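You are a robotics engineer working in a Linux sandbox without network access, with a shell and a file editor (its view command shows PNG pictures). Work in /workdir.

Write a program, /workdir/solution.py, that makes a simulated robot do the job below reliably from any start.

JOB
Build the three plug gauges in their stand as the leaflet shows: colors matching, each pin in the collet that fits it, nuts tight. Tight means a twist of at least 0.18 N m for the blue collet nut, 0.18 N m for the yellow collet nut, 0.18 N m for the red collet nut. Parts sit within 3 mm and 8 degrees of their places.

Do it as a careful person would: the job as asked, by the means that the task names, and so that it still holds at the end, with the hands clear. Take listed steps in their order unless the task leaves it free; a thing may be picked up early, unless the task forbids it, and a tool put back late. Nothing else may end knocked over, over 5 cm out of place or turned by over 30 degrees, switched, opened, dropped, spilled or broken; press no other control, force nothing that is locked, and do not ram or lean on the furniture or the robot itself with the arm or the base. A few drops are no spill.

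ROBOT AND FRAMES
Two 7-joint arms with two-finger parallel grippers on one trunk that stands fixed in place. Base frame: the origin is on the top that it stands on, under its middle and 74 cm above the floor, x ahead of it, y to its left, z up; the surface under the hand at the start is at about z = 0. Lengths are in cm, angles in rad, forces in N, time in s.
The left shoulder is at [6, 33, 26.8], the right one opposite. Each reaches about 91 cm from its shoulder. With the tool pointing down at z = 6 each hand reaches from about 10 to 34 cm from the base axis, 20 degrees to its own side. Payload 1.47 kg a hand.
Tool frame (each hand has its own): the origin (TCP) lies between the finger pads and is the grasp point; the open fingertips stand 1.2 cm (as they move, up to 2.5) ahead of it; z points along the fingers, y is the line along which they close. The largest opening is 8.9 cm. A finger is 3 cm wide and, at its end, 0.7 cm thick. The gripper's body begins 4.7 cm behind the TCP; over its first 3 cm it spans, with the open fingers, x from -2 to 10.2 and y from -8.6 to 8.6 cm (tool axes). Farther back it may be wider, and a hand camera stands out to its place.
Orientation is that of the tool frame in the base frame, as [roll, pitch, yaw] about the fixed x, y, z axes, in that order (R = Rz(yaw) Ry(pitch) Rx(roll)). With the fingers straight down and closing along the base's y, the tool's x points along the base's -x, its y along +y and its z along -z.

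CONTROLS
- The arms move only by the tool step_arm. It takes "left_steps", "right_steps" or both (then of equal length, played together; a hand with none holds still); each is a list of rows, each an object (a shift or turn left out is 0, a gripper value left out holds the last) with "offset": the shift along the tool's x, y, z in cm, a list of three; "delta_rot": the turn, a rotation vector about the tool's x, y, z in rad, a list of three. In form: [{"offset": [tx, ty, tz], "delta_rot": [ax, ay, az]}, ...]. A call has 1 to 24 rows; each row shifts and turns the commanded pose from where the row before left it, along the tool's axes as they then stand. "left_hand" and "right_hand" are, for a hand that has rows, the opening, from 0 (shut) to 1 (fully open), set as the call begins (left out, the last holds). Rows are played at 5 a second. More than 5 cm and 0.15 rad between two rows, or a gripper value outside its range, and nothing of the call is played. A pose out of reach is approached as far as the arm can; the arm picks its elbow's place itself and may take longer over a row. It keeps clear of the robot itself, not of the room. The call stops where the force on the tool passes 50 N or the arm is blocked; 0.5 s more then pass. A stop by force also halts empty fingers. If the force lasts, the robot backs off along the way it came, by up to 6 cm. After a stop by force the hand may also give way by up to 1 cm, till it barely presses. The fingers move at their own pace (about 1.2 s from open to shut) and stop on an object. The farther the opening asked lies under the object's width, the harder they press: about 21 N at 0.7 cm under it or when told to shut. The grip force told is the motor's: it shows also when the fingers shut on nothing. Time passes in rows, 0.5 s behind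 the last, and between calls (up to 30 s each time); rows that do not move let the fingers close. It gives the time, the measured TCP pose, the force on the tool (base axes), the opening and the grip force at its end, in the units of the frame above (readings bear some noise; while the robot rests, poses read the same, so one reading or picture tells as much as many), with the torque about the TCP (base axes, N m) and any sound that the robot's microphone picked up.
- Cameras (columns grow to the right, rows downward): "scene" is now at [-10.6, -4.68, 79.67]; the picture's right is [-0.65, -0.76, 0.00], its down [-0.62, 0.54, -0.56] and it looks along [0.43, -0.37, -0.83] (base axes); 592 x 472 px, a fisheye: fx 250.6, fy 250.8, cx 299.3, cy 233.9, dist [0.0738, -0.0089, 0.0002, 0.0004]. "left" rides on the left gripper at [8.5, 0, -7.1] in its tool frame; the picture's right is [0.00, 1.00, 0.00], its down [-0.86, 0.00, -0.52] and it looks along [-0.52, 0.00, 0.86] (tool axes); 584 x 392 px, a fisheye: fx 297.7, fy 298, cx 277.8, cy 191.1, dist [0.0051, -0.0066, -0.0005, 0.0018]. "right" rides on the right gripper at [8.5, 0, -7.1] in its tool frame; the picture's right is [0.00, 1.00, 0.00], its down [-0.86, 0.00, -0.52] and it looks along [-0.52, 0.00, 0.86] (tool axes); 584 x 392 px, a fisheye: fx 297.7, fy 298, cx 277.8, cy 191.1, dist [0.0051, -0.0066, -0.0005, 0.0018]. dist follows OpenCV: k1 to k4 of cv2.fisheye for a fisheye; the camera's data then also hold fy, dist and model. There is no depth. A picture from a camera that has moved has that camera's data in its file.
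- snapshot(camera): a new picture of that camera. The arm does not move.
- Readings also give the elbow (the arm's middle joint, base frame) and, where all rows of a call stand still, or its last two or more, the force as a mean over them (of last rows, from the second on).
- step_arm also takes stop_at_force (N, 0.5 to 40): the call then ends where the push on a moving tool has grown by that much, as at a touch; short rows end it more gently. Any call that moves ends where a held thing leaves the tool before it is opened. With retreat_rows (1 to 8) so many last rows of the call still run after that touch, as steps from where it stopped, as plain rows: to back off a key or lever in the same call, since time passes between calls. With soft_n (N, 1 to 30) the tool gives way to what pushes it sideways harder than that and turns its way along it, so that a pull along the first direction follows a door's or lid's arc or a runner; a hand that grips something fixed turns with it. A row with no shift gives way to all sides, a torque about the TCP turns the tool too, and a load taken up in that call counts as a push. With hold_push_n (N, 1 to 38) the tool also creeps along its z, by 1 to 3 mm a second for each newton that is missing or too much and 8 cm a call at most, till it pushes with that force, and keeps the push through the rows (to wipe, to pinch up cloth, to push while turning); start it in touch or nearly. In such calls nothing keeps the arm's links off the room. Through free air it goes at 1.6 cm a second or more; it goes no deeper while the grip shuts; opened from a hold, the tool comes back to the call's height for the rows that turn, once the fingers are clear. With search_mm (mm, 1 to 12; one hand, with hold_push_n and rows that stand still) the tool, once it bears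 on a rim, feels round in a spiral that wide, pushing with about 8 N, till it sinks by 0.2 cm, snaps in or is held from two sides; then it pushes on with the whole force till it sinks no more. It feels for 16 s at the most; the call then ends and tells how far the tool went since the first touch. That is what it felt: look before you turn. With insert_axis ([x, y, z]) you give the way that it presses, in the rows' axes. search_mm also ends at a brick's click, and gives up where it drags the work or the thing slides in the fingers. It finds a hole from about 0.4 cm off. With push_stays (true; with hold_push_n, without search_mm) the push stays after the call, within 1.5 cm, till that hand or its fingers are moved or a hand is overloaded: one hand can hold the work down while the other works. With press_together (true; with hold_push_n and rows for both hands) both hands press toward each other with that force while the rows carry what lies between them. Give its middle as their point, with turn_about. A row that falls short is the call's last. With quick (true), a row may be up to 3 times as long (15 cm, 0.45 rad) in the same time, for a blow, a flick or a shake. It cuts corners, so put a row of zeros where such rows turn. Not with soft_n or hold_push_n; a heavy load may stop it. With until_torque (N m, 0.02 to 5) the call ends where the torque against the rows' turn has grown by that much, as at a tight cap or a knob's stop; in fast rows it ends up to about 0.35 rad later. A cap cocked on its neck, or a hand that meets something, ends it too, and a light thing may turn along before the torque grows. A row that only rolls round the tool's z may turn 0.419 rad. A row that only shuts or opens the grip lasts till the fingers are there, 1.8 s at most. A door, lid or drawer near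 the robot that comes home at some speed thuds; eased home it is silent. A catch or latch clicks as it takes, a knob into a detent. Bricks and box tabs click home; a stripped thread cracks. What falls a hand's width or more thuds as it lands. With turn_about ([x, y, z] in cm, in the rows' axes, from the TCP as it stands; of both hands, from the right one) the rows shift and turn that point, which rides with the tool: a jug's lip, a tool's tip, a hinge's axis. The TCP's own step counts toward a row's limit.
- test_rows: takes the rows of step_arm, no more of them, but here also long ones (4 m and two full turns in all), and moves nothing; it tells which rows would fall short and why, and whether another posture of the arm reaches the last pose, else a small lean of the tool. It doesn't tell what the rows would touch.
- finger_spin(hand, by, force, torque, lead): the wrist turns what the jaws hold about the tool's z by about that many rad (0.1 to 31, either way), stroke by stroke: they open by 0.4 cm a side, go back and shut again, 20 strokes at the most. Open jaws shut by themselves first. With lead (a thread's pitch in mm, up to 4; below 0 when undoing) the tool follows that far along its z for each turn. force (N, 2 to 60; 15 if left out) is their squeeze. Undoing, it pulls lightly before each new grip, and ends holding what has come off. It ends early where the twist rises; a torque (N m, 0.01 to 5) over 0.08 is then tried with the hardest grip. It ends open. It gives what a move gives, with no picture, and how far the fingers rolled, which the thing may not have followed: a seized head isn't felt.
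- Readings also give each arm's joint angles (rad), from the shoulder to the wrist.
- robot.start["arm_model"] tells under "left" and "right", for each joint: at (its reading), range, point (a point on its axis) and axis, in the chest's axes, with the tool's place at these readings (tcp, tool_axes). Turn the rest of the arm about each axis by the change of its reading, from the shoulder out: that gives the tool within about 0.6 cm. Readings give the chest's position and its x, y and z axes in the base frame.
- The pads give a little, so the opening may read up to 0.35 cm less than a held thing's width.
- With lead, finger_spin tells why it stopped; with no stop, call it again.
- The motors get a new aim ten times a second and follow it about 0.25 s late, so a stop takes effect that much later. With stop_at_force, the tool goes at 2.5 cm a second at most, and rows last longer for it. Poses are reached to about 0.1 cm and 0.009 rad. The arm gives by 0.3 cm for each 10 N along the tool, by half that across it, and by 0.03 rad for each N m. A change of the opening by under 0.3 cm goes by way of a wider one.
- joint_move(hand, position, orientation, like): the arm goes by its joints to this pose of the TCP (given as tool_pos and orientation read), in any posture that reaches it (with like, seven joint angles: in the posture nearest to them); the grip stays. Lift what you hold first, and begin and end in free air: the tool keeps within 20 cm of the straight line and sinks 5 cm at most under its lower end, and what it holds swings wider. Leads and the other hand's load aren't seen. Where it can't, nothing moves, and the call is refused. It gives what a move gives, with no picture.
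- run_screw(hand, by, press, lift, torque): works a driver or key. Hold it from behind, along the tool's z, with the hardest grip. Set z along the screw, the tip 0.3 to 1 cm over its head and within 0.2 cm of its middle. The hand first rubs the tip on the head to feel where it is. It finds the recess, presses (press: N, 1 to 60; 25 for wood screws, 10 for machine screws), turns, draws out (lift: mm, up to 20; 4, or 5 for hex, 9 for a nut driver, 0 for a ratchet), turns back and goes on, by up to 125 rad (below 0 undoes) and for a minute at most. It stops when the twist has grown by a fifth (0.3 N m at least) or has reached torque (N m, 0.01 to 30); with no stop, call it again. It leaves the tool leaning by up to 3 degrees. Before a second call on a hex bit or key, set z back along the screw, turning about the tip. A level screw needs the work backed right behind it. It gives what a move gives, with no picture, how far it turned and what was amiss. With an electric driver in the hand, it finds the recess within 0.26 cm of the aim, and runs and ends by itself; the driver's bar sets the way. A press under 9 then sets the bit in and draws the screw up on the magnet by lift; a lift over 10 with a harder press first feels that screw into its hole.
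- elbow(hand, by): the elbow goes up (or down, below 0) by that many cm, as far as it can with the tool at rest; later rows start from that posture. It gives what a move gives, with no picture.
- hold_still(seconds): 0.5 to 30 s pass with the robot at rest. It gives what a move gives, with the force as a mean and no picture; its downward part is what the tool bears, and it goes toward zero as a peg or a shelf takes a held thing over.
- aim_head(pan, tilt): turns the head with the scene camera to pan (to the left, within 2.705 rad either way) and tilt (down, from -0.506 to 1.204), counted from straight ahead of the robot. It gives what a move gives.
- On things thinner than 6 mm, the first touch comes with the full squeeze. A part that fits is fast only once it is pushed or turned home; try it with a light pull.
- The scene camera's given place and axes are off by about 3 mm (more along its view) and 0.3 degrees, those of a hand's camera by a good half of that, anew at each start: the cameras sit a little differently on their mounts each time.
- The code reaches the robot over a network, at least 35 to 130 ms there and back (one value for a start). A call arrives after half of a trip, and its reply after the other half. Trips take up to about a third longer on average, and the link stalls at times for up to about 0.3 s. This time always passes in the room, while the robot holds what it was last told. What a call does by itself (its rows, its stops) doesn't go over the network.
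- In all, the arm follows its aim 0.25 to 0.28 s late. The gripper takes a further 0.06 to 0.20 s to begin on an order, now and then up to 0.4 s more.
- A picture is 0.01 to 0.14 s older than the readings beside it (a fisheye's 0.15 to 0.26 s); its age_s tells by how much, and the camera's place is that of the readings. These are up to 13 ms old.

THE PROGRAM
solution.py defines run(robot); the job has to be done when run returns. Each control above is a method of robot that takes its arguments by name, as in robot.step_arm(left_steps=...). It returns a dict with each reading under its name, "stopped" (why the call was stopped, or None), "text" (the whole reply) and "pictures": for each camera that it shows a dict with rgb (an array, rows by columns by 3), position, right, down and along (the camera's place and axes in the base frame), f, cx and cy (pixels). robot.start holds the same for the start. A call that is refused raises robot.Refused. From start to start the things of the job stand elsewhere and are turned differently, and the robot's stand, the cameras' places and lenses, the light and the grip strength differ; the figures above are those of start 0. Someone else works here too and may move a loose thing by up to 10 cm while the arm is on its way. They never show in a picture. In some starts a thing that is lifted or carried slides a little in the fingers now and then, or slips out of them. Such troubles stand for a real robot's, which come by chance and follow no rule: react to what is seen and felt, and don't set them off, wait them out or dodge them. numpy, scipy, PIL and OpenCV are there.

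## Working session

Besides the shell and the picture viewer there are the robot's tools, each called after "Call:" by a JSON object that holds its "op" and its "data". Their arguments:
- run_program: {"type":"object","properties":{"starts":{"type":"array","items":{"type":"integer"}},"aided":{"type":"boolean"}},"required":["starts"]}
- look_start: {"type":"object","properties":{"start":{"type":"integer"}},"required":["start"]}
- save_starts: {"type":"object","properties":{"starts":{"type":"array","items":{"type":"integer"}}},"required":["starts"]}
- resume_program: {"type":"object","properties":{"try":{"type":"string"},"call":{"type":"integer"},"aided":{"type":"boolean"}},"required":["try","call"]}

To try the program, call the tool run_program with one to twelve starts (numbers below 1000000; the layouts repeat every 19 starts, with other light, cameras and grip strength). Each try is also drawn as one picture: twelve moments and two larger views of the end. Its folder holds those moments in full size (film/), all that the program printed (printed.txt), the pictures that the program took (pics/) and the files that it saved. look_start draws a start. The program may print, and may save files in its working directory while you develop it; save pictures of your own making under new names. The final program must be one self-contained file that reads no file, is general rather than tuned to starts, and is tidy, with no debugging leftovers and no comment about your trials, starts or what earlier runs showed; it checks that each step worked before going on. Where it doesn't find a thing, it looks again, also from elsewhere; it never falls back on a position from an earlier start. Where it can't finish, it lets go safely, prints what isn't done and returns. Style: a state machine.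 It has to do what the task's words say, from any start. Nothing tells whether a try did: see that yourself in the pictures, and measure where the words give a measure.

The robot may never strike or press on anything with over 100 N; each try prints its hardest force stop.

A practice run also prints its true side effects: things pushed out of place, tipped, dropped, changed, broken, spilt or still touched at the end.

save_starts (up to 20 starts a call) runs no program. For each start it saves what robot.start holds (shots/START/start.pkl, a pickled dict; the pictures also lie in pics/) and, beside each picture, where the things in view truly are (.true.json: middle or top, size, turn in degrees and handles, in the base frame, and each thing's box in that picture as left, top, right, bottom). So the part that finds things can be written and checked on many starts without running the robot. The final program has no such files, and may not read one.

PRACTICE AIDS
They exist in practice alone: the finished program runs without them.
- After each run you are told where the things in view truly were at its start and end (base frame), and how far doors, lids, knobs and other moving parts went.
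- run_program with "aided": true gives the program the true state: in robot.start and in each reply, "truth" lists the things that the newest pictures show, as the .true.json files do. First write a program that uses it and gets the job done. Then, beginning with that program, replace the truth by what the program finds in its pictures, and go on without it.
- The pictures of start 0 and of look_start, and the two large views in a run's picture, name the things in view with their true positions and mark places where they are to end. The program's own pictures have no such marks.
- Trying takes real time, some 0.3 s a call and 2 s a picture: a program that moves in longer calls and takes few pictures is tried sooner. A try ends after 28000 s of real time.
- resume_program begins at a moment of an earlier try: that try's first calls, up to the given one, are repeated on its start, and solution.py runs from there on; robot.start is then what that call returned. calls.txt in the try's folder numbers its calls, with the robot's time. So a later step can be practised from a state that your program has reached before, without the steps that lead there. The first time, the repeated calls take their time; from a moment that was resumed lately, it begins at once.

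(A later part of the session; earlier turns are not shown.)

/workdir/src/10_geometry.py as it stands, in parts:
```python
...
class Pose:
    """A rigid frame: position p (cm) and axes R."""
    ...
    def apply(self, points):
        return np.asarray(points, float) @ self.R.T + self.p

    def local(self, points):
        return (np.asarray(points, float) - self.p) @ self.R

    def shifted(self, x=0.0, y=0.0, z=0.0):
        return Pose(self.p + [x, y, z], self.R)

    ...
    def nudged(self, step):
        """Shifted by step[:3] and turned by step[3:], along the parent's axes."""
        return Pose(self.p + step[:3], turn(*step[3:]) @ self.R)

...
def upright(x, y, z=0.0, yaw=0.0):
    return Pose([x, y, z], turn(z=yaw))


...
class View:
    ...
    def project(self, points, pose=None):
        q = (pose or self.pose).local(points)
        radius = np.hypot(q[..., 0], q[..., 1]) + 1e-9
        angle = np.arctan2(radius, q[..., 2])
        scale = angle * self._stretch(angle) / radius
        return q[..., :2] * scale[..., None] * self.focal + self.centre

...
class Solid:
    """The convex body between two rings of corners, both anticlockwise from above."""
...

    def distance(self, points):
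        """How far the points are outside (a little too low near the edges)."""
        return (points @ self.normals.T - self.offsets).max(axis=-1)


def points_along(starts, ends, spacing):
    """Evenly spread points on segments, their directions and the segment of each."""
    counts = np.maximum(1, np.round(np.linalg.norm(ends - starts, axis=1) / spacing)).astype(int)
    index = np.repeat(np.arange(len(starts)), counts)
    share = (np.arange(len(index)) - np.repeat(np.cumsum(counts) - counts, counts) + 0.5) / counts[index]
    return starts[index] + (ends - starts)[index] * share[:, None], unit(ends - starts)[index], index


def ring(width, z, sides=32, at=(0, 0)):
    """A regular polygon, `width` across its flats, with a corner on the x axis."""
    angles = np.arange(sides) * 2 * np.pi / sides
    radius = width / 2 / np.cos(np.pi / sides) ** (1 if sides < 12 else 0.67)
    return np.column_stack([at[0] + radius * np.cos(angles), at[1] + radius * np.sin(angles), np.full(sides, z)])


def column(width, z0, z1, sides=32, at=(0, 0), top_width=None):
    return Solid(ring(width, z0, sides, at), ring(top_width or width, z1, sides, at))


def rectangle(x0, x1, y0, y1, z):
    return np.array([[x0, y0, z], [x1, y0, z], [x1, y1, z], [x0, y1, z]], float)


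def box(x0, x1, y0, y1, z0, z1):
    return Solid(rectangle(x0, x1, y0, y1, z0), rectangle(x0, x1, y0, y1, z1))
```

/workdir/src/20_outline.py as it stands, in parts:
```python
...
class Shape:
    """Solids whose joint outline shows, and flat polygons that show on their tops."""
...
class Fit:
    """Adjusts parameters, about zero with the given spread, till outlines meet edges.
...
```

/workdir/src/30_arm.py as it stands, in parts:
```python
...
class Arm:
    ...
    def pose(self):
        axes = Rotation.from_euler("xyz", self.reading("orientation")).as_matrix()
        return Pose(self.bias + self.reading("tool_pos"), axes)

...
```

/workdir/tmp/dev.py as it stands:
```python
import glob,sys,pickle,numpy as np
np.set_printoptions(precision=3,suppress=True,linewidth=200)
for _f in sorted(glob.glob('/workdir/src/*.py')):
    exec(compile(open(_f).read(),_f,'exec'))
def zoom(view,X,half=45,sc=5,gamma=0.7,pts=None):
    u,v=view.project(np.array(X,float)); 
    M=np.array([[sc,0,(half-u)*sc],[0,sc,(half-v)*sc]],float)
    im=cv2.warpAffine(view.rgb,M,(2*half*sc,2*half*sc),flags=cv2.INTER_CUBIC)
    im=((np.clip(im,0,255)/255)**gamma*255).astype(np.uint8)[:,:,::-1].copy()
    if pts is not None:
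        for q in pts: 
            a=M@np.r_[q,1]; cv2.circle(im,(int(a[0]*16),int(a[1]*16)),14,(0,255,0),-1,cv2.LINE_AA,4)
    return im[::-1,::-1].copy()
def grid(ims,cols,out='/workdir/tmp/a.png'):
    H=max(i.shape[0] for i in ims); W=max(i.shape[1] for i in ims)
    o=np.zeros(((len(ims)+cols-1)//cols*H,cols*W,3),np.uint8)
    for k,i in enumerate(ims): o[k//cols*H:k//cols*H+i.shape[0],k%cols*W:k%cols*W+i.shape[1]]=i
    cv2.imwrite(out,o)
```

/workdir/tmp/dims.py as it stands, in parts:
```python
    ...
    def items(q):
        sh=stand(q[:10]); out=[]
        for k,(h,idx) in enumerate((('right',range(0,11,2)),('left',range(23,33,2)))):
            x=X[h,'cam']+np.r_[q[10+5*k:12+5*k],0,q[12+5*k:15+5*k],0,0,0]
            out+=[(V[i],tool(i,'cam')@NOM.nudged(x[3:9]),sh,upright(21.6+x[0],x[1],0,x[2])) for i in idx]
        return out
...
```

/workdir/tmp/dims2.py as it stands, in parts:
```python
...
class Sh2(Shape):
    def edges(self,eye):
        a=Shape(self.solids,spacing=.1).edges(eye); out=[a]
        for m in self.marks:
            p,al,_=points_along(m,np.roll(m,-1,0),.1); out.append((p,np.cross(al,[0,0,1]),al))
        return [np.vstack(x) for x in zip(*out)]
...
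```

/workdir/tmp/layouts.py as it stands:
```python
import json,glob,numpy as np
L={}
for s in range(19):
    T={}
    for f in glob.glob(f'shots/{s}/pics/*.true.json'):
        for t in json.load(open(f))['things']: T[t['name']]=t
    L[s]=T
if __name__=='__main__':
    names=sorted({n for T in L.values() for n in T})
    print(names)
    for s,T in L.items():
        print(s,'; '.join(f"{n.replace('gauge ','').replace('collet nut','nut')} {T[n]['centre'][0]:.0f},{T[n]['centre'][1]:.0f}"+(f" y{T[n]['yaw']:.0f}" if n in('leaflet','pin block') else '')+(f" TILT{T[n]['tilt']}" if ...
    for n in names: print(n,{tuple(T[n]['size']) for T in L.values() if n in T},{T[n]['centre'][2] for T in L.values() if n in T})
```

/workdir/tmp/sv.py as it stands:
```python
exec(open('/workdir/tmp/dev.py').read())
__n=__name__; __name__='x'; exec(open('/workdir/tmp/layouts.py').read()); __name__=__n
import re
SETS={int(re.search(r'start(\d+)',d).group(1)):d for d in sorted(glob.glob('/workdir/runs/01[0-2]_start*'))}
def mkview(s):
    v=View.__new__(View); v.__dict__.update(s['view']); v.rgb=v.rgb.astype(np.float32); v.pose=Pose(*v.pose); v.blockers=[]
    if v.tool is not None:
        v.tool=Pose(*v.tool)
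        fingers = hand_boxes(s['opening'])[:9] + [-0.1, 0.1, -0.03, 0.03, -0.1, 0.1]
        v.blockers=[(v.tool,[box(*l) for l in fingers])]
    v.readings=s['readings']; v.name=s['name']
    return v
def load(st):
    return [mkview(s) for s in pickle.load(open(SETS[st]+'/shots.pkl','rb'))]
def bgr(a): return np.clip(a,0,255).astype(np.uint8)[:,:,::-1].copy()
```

```bash
cd /workdir; cat > src/25_things.py <<'E'
# ----------------------------------------------------------------------------
# The things of the job (cm). A part's frame is at its foot, z along its axis.
# ----------------------------------------------------------------------------

class Kind:
    """One sort of part: its shape, where it is held and where it goes in a socket."""

    def __init__(self, name, solids, width, hold, mouth, seat, painted=None, sides=0):
        self.name, self.width, self.sides = name, width, sides
        self.shape = Shape(solids, spacing=0.12)
        self.coarse = Shape(solids, spacing=0.3)
        self.paint = Shape(painted or solids, spacing=0.3)
        self.height = max(solid.corners[:, 2].max() for solid in solids)
        self.points = np.vstack([solid.surface(0.5) for solid in solids])
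        self.hold = hold    # the TCP's height over the foot
        self.mouth = mouth  # the foot's height over the table where it starts to go in
        self.seat = seat    # and where it is home


HANDLE = Kind("handle", [column(2.38, 0.1, 5.85, 6), column(2.28, 5.85, 8.05), column(2.28, 8.05, 8.2, top_width=2.08)],
              width=2.38, hold=6.2, mouth=3.8, seat=1.2, sides=6,
              painted=[column(2.38, 0.1, 5.85, 6), column(2.28, 5.85, 6.7)])
COLLET = Kind("collet", [column(1.57, 0.08, 2.05), column(2.06, 2.05, 2.87)],
              width=2.07, hold=4.65, mouth=9.4, seat=7.38)
NUT = Kind("nut", [column(3.14, 0.04, 1.87), column(3.04, 1.87, 2.22, top_width=2.82)],
           width=3.08, hold=2.85, mouth=13.6, seat=8.85)
PINS = {colour: Kind("pin", [column(width, 0.05, 6.35)], width=width, hold=6.9, mouth=10.25, seat=7.2)
        for colour, width in BORES.items()}

SOCKETS = (8.0, 0.0, -8.0)  # along the stand's y; its x points away from the labels
PLATE = box(-4.2, 3.0, -13.2, 13.2, 0.0, 1.2)
STAND = Shape([column(4.0, 1.2, 3.8, 6, at=(0, y)) for y in SOCKETS],
              [rectangle(-3.9, -2.7, y + y0, y + y1, 1.22) for y in SOCKETS for y0, y1 in ((-2.7, 0.9), (0.95, 2.8))],
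              plain=[PLATE], spacing=0.3)
SWATCH = np.array([-3.3, 1.9, 1.22])  # the colour on a label, from its socket

HOLES = (-4.5, 0.0, 4.5)  # along the pin block's x
HOLE_FLOOR = 0.5
BLOCK = Shape([box(-7.2, 7.2, -2.5, 2.5, 0.0, 2.6)], [rectangle(-7.2, 7.2, -2.5, 2.5, 2.6)], spacing=0.3)
LEAFLET = Solid(rectangle(-9.7, 9.7, -21, 21, 0.0), rectangle(-0.3, 0.3, -21, 21, 26.5))
HEAD_POST = [column(10.4, 0, 4.6), column(7.5, 4.6, 9), box(-12, 7.5, -2.7, 2.7, 9, 11.1),
             Solid(ring(4.6, 11, at=(-1.5, 0)), ring(4.6, 60, at=(-12.5, 0)))]
ARM_BASE = [column(12.8, 0, 2), column(10, 2, 17), column(13, 17, 33)]


class Part:
    """A part of one gauge; pose is None as long as its place isn't known."""

    def __init__(self, kind, colour):
        self.kind, self.colour = kind, colour
        self.pose = None
        self.seated = False
        self.troubles = 0

    def __str__(self):
        return f"{self.colour} {self.kind.name}"


E
python3 - <<'E'
s=open('/workdir/src/10_geometry.py').read()
s=s.replace('''    def distance(self, points):
        """How far the points are outside (a little too low near the edges)."""
''','''    def surface(self, spacing):
        """Points spread over the sides and the top."""
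        low, high = np.split(self.corners, 2)
        rings = [low + (high - low) * share for share in spaced(np.linalg.norm(high - low, axis=1).max(), spacing)]
        middle = high.mean(axis=0)
        rings += [middle + (high - middle) * share
                  for share in spaced(np.abs(self.normals[:-2] @ middle - self.offsets[:-2]).max(), spacing)[:-1]]
        points = np.vstack([np.vstack([corners, points_along(corners, np.roll(corners, -1, axis=0), spacing / 2)[0]])
                            for corners in rings])
        return points[np.unique(np.round(points / spacing / 0.7), axis=0, return_index=True)[1]]

    def distance(self, points):
        """How far the points are outside (a little too low near the edges)."""
''')
s=s.replace('''def points_along(''','''def spaced(length, spacing):
    """Shares from 0 to 1 that cut a length into steps of at most spacing."""
    return np.linspace(0, 1, int(np.ceil(length / spacing)) + 1)


def points_along(''')
open('/workdir/src/10_geometry.py','w').write(s)
E
cat > src/05_const.py <<'E'
BORES = {"blue": 0.8, "yellow": 1.0, "red": 1.2}  # cm, as printed on the stand and the leaflet
MAX_OPENING = 8.9
STILL = {"offset": [0.0, 0.0, 0.0]}


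E
cat > src/35_sight.py <<'E'


# ----------------------------------------------------------------------------
# Reading pictures: colours against the table top, footprints and parts
# ----------------------------------------------------------------------------

def lattice(x0, x1, y0, y1, step):
    x, y = np.meshgrid(np.arange(x0, x1 + 1e-6, step), np.arange(y0, y1 + 1e-6, step), indexing="ij")
    return np.stack([x, y, np.zeros_like(x)], axis=-1)


CELL = 0.4
CELLS = lattice(-16, 76, -88, 88, CELL)


class Sight:
    """What a picture shows pixel by pixel: each gauge colour, and what is not bare table."""

    def __init__(self, view):
        self.view = view
        smooth = cv2.GaussianBlur(view.rgb, (0, 0), 0.6)
        pixels = view.project(lattice(0, 50, -55, 55, 1.5).reshape(-1, 3))
        pixels = pixels[view.inside(pixels)]
        if len(pixels) < 50:
            pixels = view.centre + lattice(-150, 150, -150, 50, 10)[..., :2].reshape(-1, 2)
        sample = view.sample(smooth, pixels) + 1
        sample = sample[sample[:, 1] >= 0.6 * np.percentile(sample[:, 1], 75)]
        table = np.median(sample[:, 1]) * np.median(sample / sample[:, 1:2], axis=0)
        level = np.log(smooth / table.astype(np.float32) + 0.06)
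        red, blue, light = level[..., 0] - level[..., 1], level[..., 2] - level[..., 1], level[..., 1]
        self.strange = np.maximum.reduce([blue - red / 2, np.abs(red) / 2, -blue / 4]) + np.maximum(-light - 0.6, 0)
        shares = {"red": np.minimum(red, 0.6 + 2 * blue) / 0.6, "yellow": np.minimum(-blue, 0.8 - red) / 0.5,
                  "blue": np.minimum(blue - red - 0.15, 2 * blue - 0.2) / 0.45}
        self.colour = {name: np.clip(2 * share - 0.5, 0, 1) for name, share in shares.items()}
        covered = np.maximum.reduce([light < -1.3, *self.colour.values()])
        self.open = {name: np.clip(1 - covered + share, 0, 1) for name, share in self.colour.items()}

    def at(self, image, points, outside=0.0):
        """The values of one of these images at points in space."""
        pixels = self.view.project(points)
        return np.where(self.view.inside(pixels), self.view.sample(image, pixels), outside)

    def blobs(self, colour):
        """The middles of the patches of a colour."""
        _, _, stats, middles = cv2.connectedComponentsWithStats((self.colour[colour] > 0.5).astype(np.uint8))
        return middles[1:][stats[1:, cv2.CC_STAT_AREA] >= 14]

    def match(self, part, pose, reach):
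        """Slides a part over the table: how well it fits at best (to 1), how much of it is in sight, and where."""
        view, eye = self.view, pose.local(self.view.pose.p)
        shifts = lattice(-reach, reach, -reach, reach, max(reach / 8, 0.1)).reshape(-1, 1, 3)
        middle = pose.apply([0, 0, part.kind.height / 2])
        moves = view.project(middle + shifts) - view.project(middle)
        shares = []
        for shape, margin in ((part.kind.paint, -0.3), (part.kind.coarse, 0.35)):
            points, outward, _ = shape.edges(eye)
            pixels = view.project(pose.apply(points + margin * outward)) + moves
            inside = view.inside(pixels)
            seen = np.mean(inside * view.sample(self.open[part.colour], pixels), axis=1)
            shares.append((np.mean(inside * view.sample(self.colour[part.colour], pixels), axis=1), seen))
        (within, seen), (beyond, seen_beyond) = shares
        score = within / np.maximum(seen, 0.75) - beyond / np.maximum(seen_beyond, 0.75)
        best = np.argmax(score - 0.02 * np.linalg.norm(shifts[:, 0], axis=1))
        return score[best], seen[best], pose.shifted(*shifts[best, 0])


def footprints(sights, heights=(0.0,)):
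    """A map of the cells over which no picture shows bare table, from 0 (bare) to 1; 0.5 if unseen."""
    least = np.min([sight.at(sight.strange, CELLS + [0, 0, z], np.inf) for sight in sights for z in heights], axis=0)
    return np.where(np.isinf(least), 0.5, np.clip((least - 0.01) / 0.055, 0, 1)).astype(np.float32)


def find_rectangles(chart, depth, width, yaws, count=1):
    """The poses where a rectangle (depth along its x) stands out best in a map."""
    half = np.ceil((np.hypot(depth, width) / 2 + 1.5) / CELL) * CELL
    cells = lattice(-half, half, -half, half, CELL)
    scores = []
    for yaw in yaws:
        beyond = np.max(np.abs(upright(0, 0, 0, yaw).local(cells)[..., :2]) - [depth / 2, width / 2], axis=-1)
        inner = np.clip(0.5 - beyond / CELL, 0, 1)
        rim = np.clip(0.5 - (beyond - 1.2) / CELL, 0, 1) - inner
        scores.append(cv2.filter2D(chart, -1, (inner / inner.sum() - rim / rim.sum()).astype(np.float32)))
    score, turns, poses = np.max(scores, axis=0), np.argmax(scores, axis=0), []
    for _ in range(count):
        cell = np.unravel_index(score.argmax(), score.shape)
        if score[cell] < 0.3:
            break
        poses.append(upright(*CELLS[cell], yaws[turns[cell]]))
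        score[np.linalg.norm(CELLS - CELLS[cell], axis=-1) < max(depth, width) / 2] = 0
    return poses


def fit_on_table(views, shape, pose, spread=(0.5, 0.5, 0.05), reaches=(6, 4, 3, 2)):
    """Slides and turns a shape till it fits the pictures: its pose and the fit."""
    def moved(x):
        return pose.nudged([x[0], x[1], 0, 0, 0, x[2]])

    fit = Fit(lambda x: [(view, view.pose, shape, moved(x)) for view in views], spread, reaches)
    return moved(fit.x), fit
E
cat > tmp/t9.py <<'E'
exec(open('/workdir/tmp/sv.py').read())
import time
ims=[]
for st in SETS:
    V=load(st)[:5]; T=L[st%19]; t0=time.time()
    S=[Sight(v) for v in V]; t1=time.time()
    ch=footprints(S)
    out=f'{st}: '
    for p in find_rectangles(footprints(S,(0,1.2)),7.2,26.4,np.radians(np.arange(-30,31,3))):
        p=p@Pose([.6,0,0]); q,f=fit_on_table(V[1:],STAND,p,reaches=(4,3,2,2)); out+=f'stand {p.p[:2]} {q.p[:2]} {np.degrees(q.yaw):.1f} s{f.support:.2f} '
    for p in find_rectangles(footprints(S,(0,2.6)),14.4,5,np.radians(np.arange(-180,0,5)),3):
        q,f=fit_on_table(V[1:],BLOCK,p,reaches=(4,3,2,2)); 
        e=np.linalg.norm(q.p[:2]-T.get('pin block',T['thick gauge pin'])['centre'][:2])
        out+=f'| {e:.2f} s{f.support:.2f} '
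    for p in find_rectangles(ch,19.3,42,np.radians(np.arange(-30,31,2))):
        out+=f'leaf {p.p[:2]-T["leaflet"]["centre"][:2]} {np.degrees(p.yaw)-90-T["leaflet"]["yaw"]:.0f}'
    print(out,f'{t1-t0:.1f} {time.time()-t1:.1f}')
    ims.append((ch[::-1,::-1,None]*[255,255,255]).astype(np.uint8))
grid(ims,4)
E
python3 tmp/t9.py
```

```text
0: stand [ 26.6 -24.8] [ 26.299 -25.049] 0.2 s0.72 | 93.03 s0.17 | 40.16 s0.13 | 42.29 s0.00 leaf [-75.1 -14.6] 3 0.1 1.1
1: stand [17.   0.4] [16.524  0.082] -0.3 s0.59 | 29.07 s0.58 | 0.08 s0.70 | 78.24 s0.21 leaf [0.8 0.1] 1 0.1 1.1
11: stand [26.6  5.2] [26.345  5.014] 0.0 s0.60 | 0.08 s0.41 | 37.68 s0.49 | 52.40 s0.18 leaf [-75.5 -49.4] -5 0.0 1.2
14: stand [16.6 10. ] [16.251 10.136] -0.1 s0.82 | 0.49 s0.73 | 27.06 s0.56 | 27.09 s0.38 leaf [0.6 0.3] 0 0.1 1.3
21: stand [ 26.6 -14.8] [ 26.517 -15.065] -0.3 s0.56 | 97.40 s0.17 | 48.62 s0.06 | 78.98 s0.14 leaf [-73.3 -22.9] -12 0.1 1.2
22: stand [21.8 -4.4] [21.445 -4.547] -0.1 s0.36 | 0.18 s0.58 | 32.86 s0.63 | 16.56 s0.34 leaf [ 0.6 -0.3] 0 0.1 1.2
24: stand [ 26.6 -14.8] [ 26.222 -15.083] -0.0 s0.48 | 24.47 s0.34 | 35.02 s0.38 | 96.69 s0.06 leaf [-72.1 -19.6] 2 0.1 1.2
26: stand [27.  -5.2] [26.627 -5.018] 0.3 s0.64 | 0.40 s0.60 | 58.90 s0.18 | 78.29 s0.17 leaf [-75.8 -49.7] 0 0.1 1.1
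29: stand [26.6 -4.8] [26.287 -5.009] -0.0 s0.86 | 48.67 s0.17 | 74.96 s0.09 | 0.29 s0.72 leaf [-76.3 -46. ] 1 0.0 1.1
32: stand [26.6  4.8] [26.464  5.141] 0.1 s0.61 | 0.10 s0.67 | 45.32 s0.17 | 78.18 s0.17 leaf [-75.9  40.9] -5 0.1 1.2
34: stand [26.6  0. ] [26.36  -0.103] 0.1 s0.92 | 54.19 s0.21 | 1.12 s0.45 | 52.09 s0.17 leaf [-73.8 -47.7] -1 0.0 1.1
4: stand [26.6  4.8] [26.206  4.906] 0.1 s0.73 | 0.45 s0.67 | 80.92 s0.16 | 41.26 s0.18 leaf [-76.9 -32.4] 1 0.0 1.1
6: stand [21.8 -4.8] [21.376 -5.168] 0.2 s0.64 | 26.77 s0.39 | 30.16 s0.43 | 38.15 s0.28 leaf [1.1 0.3] 0 0.0 1.1
8: stand [ 21.8 -10. ] [21.371 -9.972] 0.0 s0.76 | 0.23 s0.73 | 27.90 s0.60 | 43.10 s0.30 leaf [-0.1 -0.2] -1 0.1 1.3
12: stand [27.  -4.8] [26.458 -5.052] 0.1 s0.88 | 15.93 s0.42 | 0.66 s0.41 | 37.01 s0.19 leaf [1.3 0.3] 0 0.1 1.3
16: stand [ 27.  -25.2] [ 26.546 -25.112] -0.1 s0.82 | 20.92 s0.32 | 30.81 s0.49 | 32.07 s0.73 leaf [-73.8  -1.9] -7 0.1 1.3
18: stand [26.6  4.8] [26.263  4.832] -0.1 s0.91 | 0.43 s0.54 | 69.63 s0.07 | 26.85 s0.51 leaf [-75.8 -36.6] 6 0.1 1.3
28: stand [21.8  0. ] [21.611  0.021] 0.3 s0.55 | 31.55 s0.63 | 26.04 s0.41 | 37.39 s0.33 leaf [21.5 41.8] -1 0.1 1.3
36: stand [ 27.  -15.2] [ 26.482 -15.004] -0.0 s0.61 | 48.30 s0.10 | 45.89 s0.14 | 0.04 s0.56 leaf [ 0.5 -0.1] 0 0.1 1.3
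```

View /workdir/tmp/a.png

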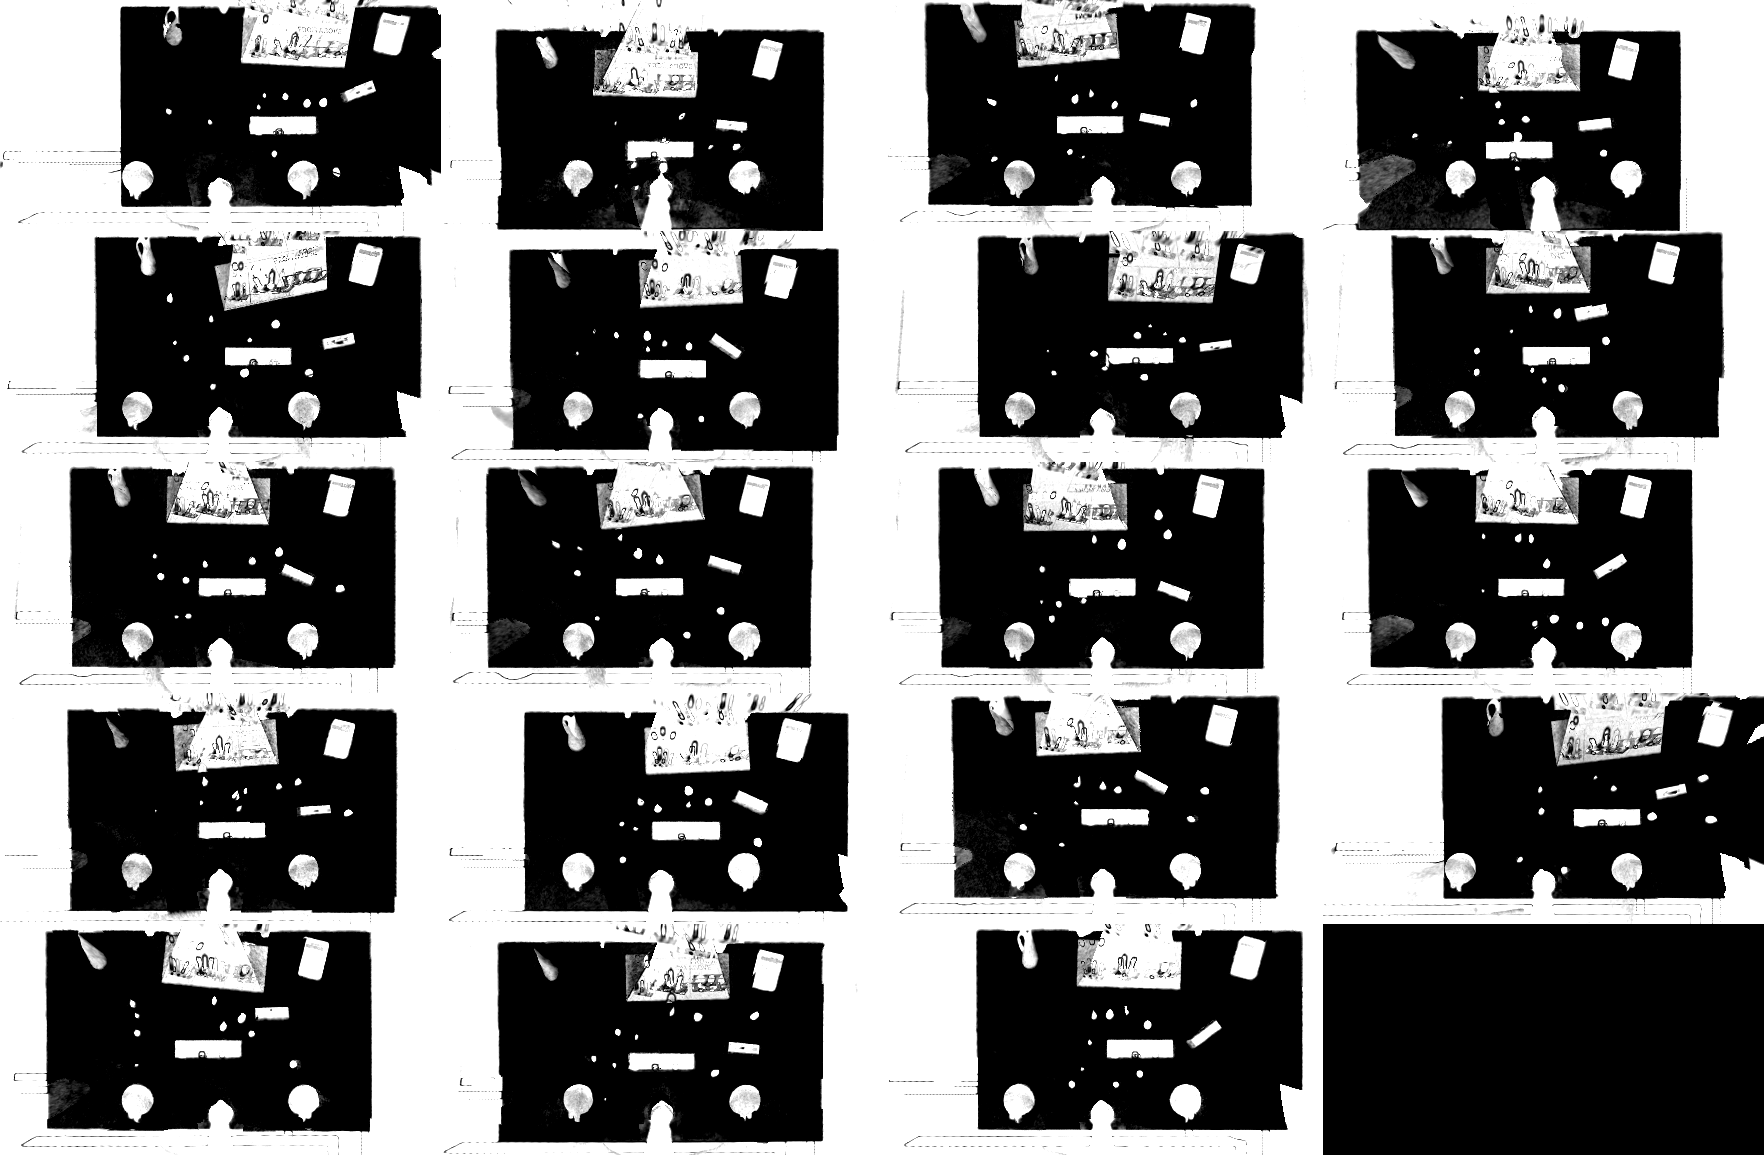

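```bash
cd /workdir; python3 - <<'E'
s=open('/workdir/src/35_sight.py').read()
s=s.replace('''        self.strange = np.maximum.reduce([blue - red / 2, np.abs(red) / 2, -blue / 4]) + np.maximum(-light - 0.6, 0)
''','''        strange = np.maximum.reduce([blue - red / 2, np.abs(red) / 2, -blue / 4]) + np.maximum(-light - 0.6, 0)
        self.strange = ndimage.grey_closing(np.clip((strange - 0.01) / 0.05, 0, 1), 3)
''')
s=s.replace('''def footprints(sights, heights=(0.0,)):
    """A map of the cells over which no picture shows bare table, from 0 (bare) to 1; 0.5 if unseen."""
    least = np.min([sight.at(sight.strange, CELLS + [0, 0, z], np.inf) for sight in sights for z in heights], axis=0)
    return np.where(np.isinf(least), 0.5, np.clip((least - 0.01) / 0.055, 0, 1)).astype(np.float32)
''','''def chart(sights, z):
    """A map at a height: 0 where some picture shows bare table through it, 1 where none does, 0.5 if unseen."""
    least = np.min([sight.at(sight.strange, CELLS + [0, 0, z], np.inf) for sight in sights], axis=0)
    return np.where(np.isinf(least), 0.5, least).astype(np.float32)
''')
s=s.replace("def find_rectangles(chart,","def find_rectangles(cells,").replace("cells = lattice(-half","window = lattice(-half").replace("local(cells)","local(window)").replace("filter2D(chart,","filter2D(cells,")
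s=s.replace("        poses.append(upright(*CELLS[cell], yaws[turns[cell]]))\n","        poses.append(upright(*CELLS[cell], yaws[turns[cell]]))\n        poses[-1].score=score[cell]\n")
open('/workdir/src/35_sight.py','w').write(s)
E
cat > tmp/t9.py <<'E'
exec(open('/workdir/tmp/sv.py').read())
import time
ims=[]
def under(pose,solids,m):
    P=pose.local(CELLS+[0,0,.1]); return np.any([s.distance(P)<m for s in solids],0)
for st in SETS:
    V=load(st)[:5]; T=L[st%19]; t0=time.time()
    S=[Sight(v) for v in V]; t1=time.time()
    ch=chart(S,0)
    lab,n=ndimage.label(ndimage.binary_opening(ch<.3,np.ones((7,7)))); big=lab==1+np.argmax(np.bincount(lab.ravel())[1:])
    top=cv2.fillConvexPoly(np.zeros(ch.shape,np.uint8),cv2.convexHull(cv2.findNonZero(big.astype(np.uint8))),1)>0
    out=f'{st}: '
    for p in find_rectangles(chart(S,1.2)*top,7.2,26.4,np.radians(np.arange(-30,31,3)),2):
        out+=f'stand {p.p[:2]} {p.score:.2f} '
    c2=chart(S,2.6)*top
    for p in find_rectangles(c2,14.4,5,np.radians(np.arange(-180,0,5)),3):
        e=np.linalg.norm(p.p[:2]-T.get('pin block',T['thick gauge pin'])['centre'][:2])
        out+=f'| {e:.2f} s{p.score:.2f} '
    for p in find_rectangles(np.where(top,ch,.5).astype(np.float32),19.3,42,np.radians(np.arange(-30,31,2)),2):
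        out+=f'leaf {p.p[:2]-T["leaflet"]["centre"][:2]} {np.degrees(p.yaw)-90-T["leaflet"]["yaw"]:.0f} {p.score:.2f} '
    print(out)
    ims.append((c2[::-1,::-1,None]*[255,255,255]).astype(np.uint8))
grid(ims[:8],4)
E
python3 tmp/t9.py
```

```text
0: stand [ 26.  -24.8] 0.84 stand [ 70.  -40.4] 0.44 | 0.14 s0.87 | 46.28 s0.58 | 94.91 s0.58 leaf [ 0.1 -0.2] -1 0.51 
1: stand [16.4  0.4] 0.79 stand [60.8  4. ] 0.44 | 0.82 s0.81 | 92.23 s0.68 | 77.33 s0.65 leaf [0.8 0.1] -1 0.64 
11: stand [26.   5.2] 0.89 stand [54.4  5.6] 0.44 | 0.20 s0.86 | 90.05 s0.61 | 37.01 s0.55 leaf [ 0.9 -0.2] -1 0.58 
14: stand [16. 10.] 0.82 stand [42.4 -3.2] 0.42 | 0.57 s0.85 | 26.83 s0.60 | 96.10 s0.56 leaf [0.6 0.3] 0 0.67 leaf [-37.   13.5] 30 0.33 
21: stand [ 26.  -14.8] 0.89 stand [ 70.4 -12. ] 0.42 | 0.22 s0.81 | 47.76 s0.57 | 26.17 s0.56 leaf [ 0.3 -0.1] 0 0.47 leaf [-73.3 -23.7] -12 0.30 
22: stand [20.8 -4.8] 0.82 stand [ 65.6 -18.8] 0.44 | 0.22 s0.85 | 53.88 s0.57 | 34.04 s0.57 leaf [0.2 0.1] 0 0.62 leaf [  1.4 -21.5] 0 0.36 
24: stand [ 26.  -14.8] 0.82 stand [ 71.2 -15.6] 0.47 | 0.14 s0.76 | 37.09 s0.58 | 44.85 s0.58 leaf [0.7 0. ] 2 0.48 leaf [  2.3 -22. ] 16 0.32 
26: stand [26.  -5.2] 0.87 stand [53.6 -6.4] 0.42 | 0.10 s0.84 | 60.84 s0.72 | 34.22 s0.58 leaf [ 0.6 -0.1] 0 0.56 
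29: stand [26.  -4.8] 0.86 stand [53.6 -7.2] 0.43 | 0.14 s0.86 | 32.97 s0.56 | 45.57 s0.55 leaf [0.5 0. ] 1 0.60 
32: stand [26.   4.8] 0.88 stand [54.4 -4.4] 0.43 | 0.14 s0.86 | 96.79 s0.56 | 28.34 s0.54 leaf [0.5 0.1] 1 0.57 
34: stand [26.  0.] 0.85 stand [51.2  2.8] 0.43 | 0.14 s0.88 | 38.27 s0.55 | 35.21 s0.55 leaf [ 0.2 -0.1] -1 0.58 leaf [-73.8 -52.5] -1 0.31 
4: stand [25.6  5.2] 0.88 stand [54. -2.] 0.42 | 0.54 s0.89 | 97.58 s0.57 | 27.82 s0.54 leaf [-0.1  0. ] 1 0.58 
6: stand [21.2 -4.8] 0.88 stand [ 49.6 -10.8] 0.43 | 0.10 s0.81 | 28.81 s0.55 | 66.76 s0.54 leaf [1.1 0.3] 0 0.65 
8: stand [ 20.8 -10. ] 0.81 stand [ 64.8 -22.4] 0.45 | 0.22 s0.85 | 48.16 s0.61 | 27.60 s0.54 leaf [-0.1 -0.2] -1 0.64 leaf [  1.5 -24.6] 1 0.32 
12: stand [26.  -5.2] 0.84 stand [71.2  8. ] 0.45 | 0.14 s0.87 | 58.61 s0.64 | 33.16 s0.56 leaf [1.3 0.3] 0 0.67 
16: stand [ 26.  -24.8] 0.88 stand [ 71.2 -17.2] 0.47 | 0.22 s0.83 | 89.22 s0.55 | 30.53 s0.53 leaf [ 1.  -0.3] 1 0.45 leaf [-53.8 -59.5] -11 0.32 
18: stand [26.   5.2] 0.85 stand [52.4 -5.2] 0.46 | 0.30 s0.83 | 94.02 s0.61 | 74.79 s0.57 leaf [ 0.2 -0.2] 0 0.66 leaf [-75.8 -39.4] 6 0.31 
28: stand [20.8  0. ] 0.86 stand [ 65.6 -14. ] 0.40 | 0.30 s0.83 | 95.80 s0.61 | 83.76 s0.59 leaf [ 0.3 -0.2] -1 0.56 leaf [  1.1 -21.8] 3 0.30 
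36: stand [ 26.  -14.8] 0.83 stand [ 52.8 -18.4] 0.44 | 0.20 s0.83 | 50.83 s0.54 | 44.29 s0.53 leaf [ 0.5 -0.1] 0 0.67 
```

```bash
cd /workdir; sed -i '/poses\[-1\].score=score/d' src/35_sight.py; cat > tmp/t10.py <<'E'
exec(open('/workdir/tmp/sv.py').read())
ims=[]
for r in ('005','008'):
    S=pickle.load(open(f'runs/{r}_start9/shots.pkl','rb'))
    print([(i,s['tag']) for i,s in enumerate(S)])
    for s in S:
        if s['tag'].startswith('pin'): print(s['tcp']); ims.append(bgr(s['rgb']))
grid(ims[:6],3)
E
python3 tmp/t10.py
```

```text
[(0, 'stand'), (1, 'stand'), (2, 'stand'), (3, 'stand'), (4, 'stand'), (5, 'stand'), (6, 'stand'), (7, 'stand'), (8, 'stand'), (9, 'stand'), (10, 'stand'), (11, 'yellow gauge handle'), (12, 'yellow gauge handle'), (13, 'yellow gauge handle'), (14, 'red collet'), (15, 'red collet'), (16, 'red collet'), (17, 'yellow collet nut'), (18, 'yellow collet nut'), (19, 'yellow collet nut'), (20, 'pins'), (21, 'pins'), (22, 'pins'), (23, 'stand'), (24, 'stand'), (25, 'stand'), (26, 'stand'), (27, 'stand'), (28, 'stand'), (29, 'stand'), (30, 'stand'), (31, 'stand'), (32, 'stand'), (33, 'blue gauge handle'), (34, 'blue gauge handle'), (35, 'blue gauge handle'), (36, 'grip'), (37, 'grip'), (38, 'grip'), (39, 'grip')]
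[ 27.12 -31.77  10.83]
[ 27.17 -31.7   10.98]
[ 27.06 -31.63  10.99]
[(0, 'locate'), (1, 'gripped'), (2, 'lifted'), (3, 'above'), (4, 'in'), (5, 'locate'), (6, 'gripped'), (7, 'lifted'), (8, 'above'), (9, 'in'), (10, 'pins'), (11, 'gripped'), (12, 'lifted'), (13, 'above'), (14, 'in'), (15, 'locate'), (16, 'gripped'), (17, 'lifted'), (18, 'above'), (19, 'on'), (20, 'on'), (21, 'spin'), (22, 'spin'), (23, 'spin'), (24, 'spin')]
[ 26.03 -31.34  11.83]
```

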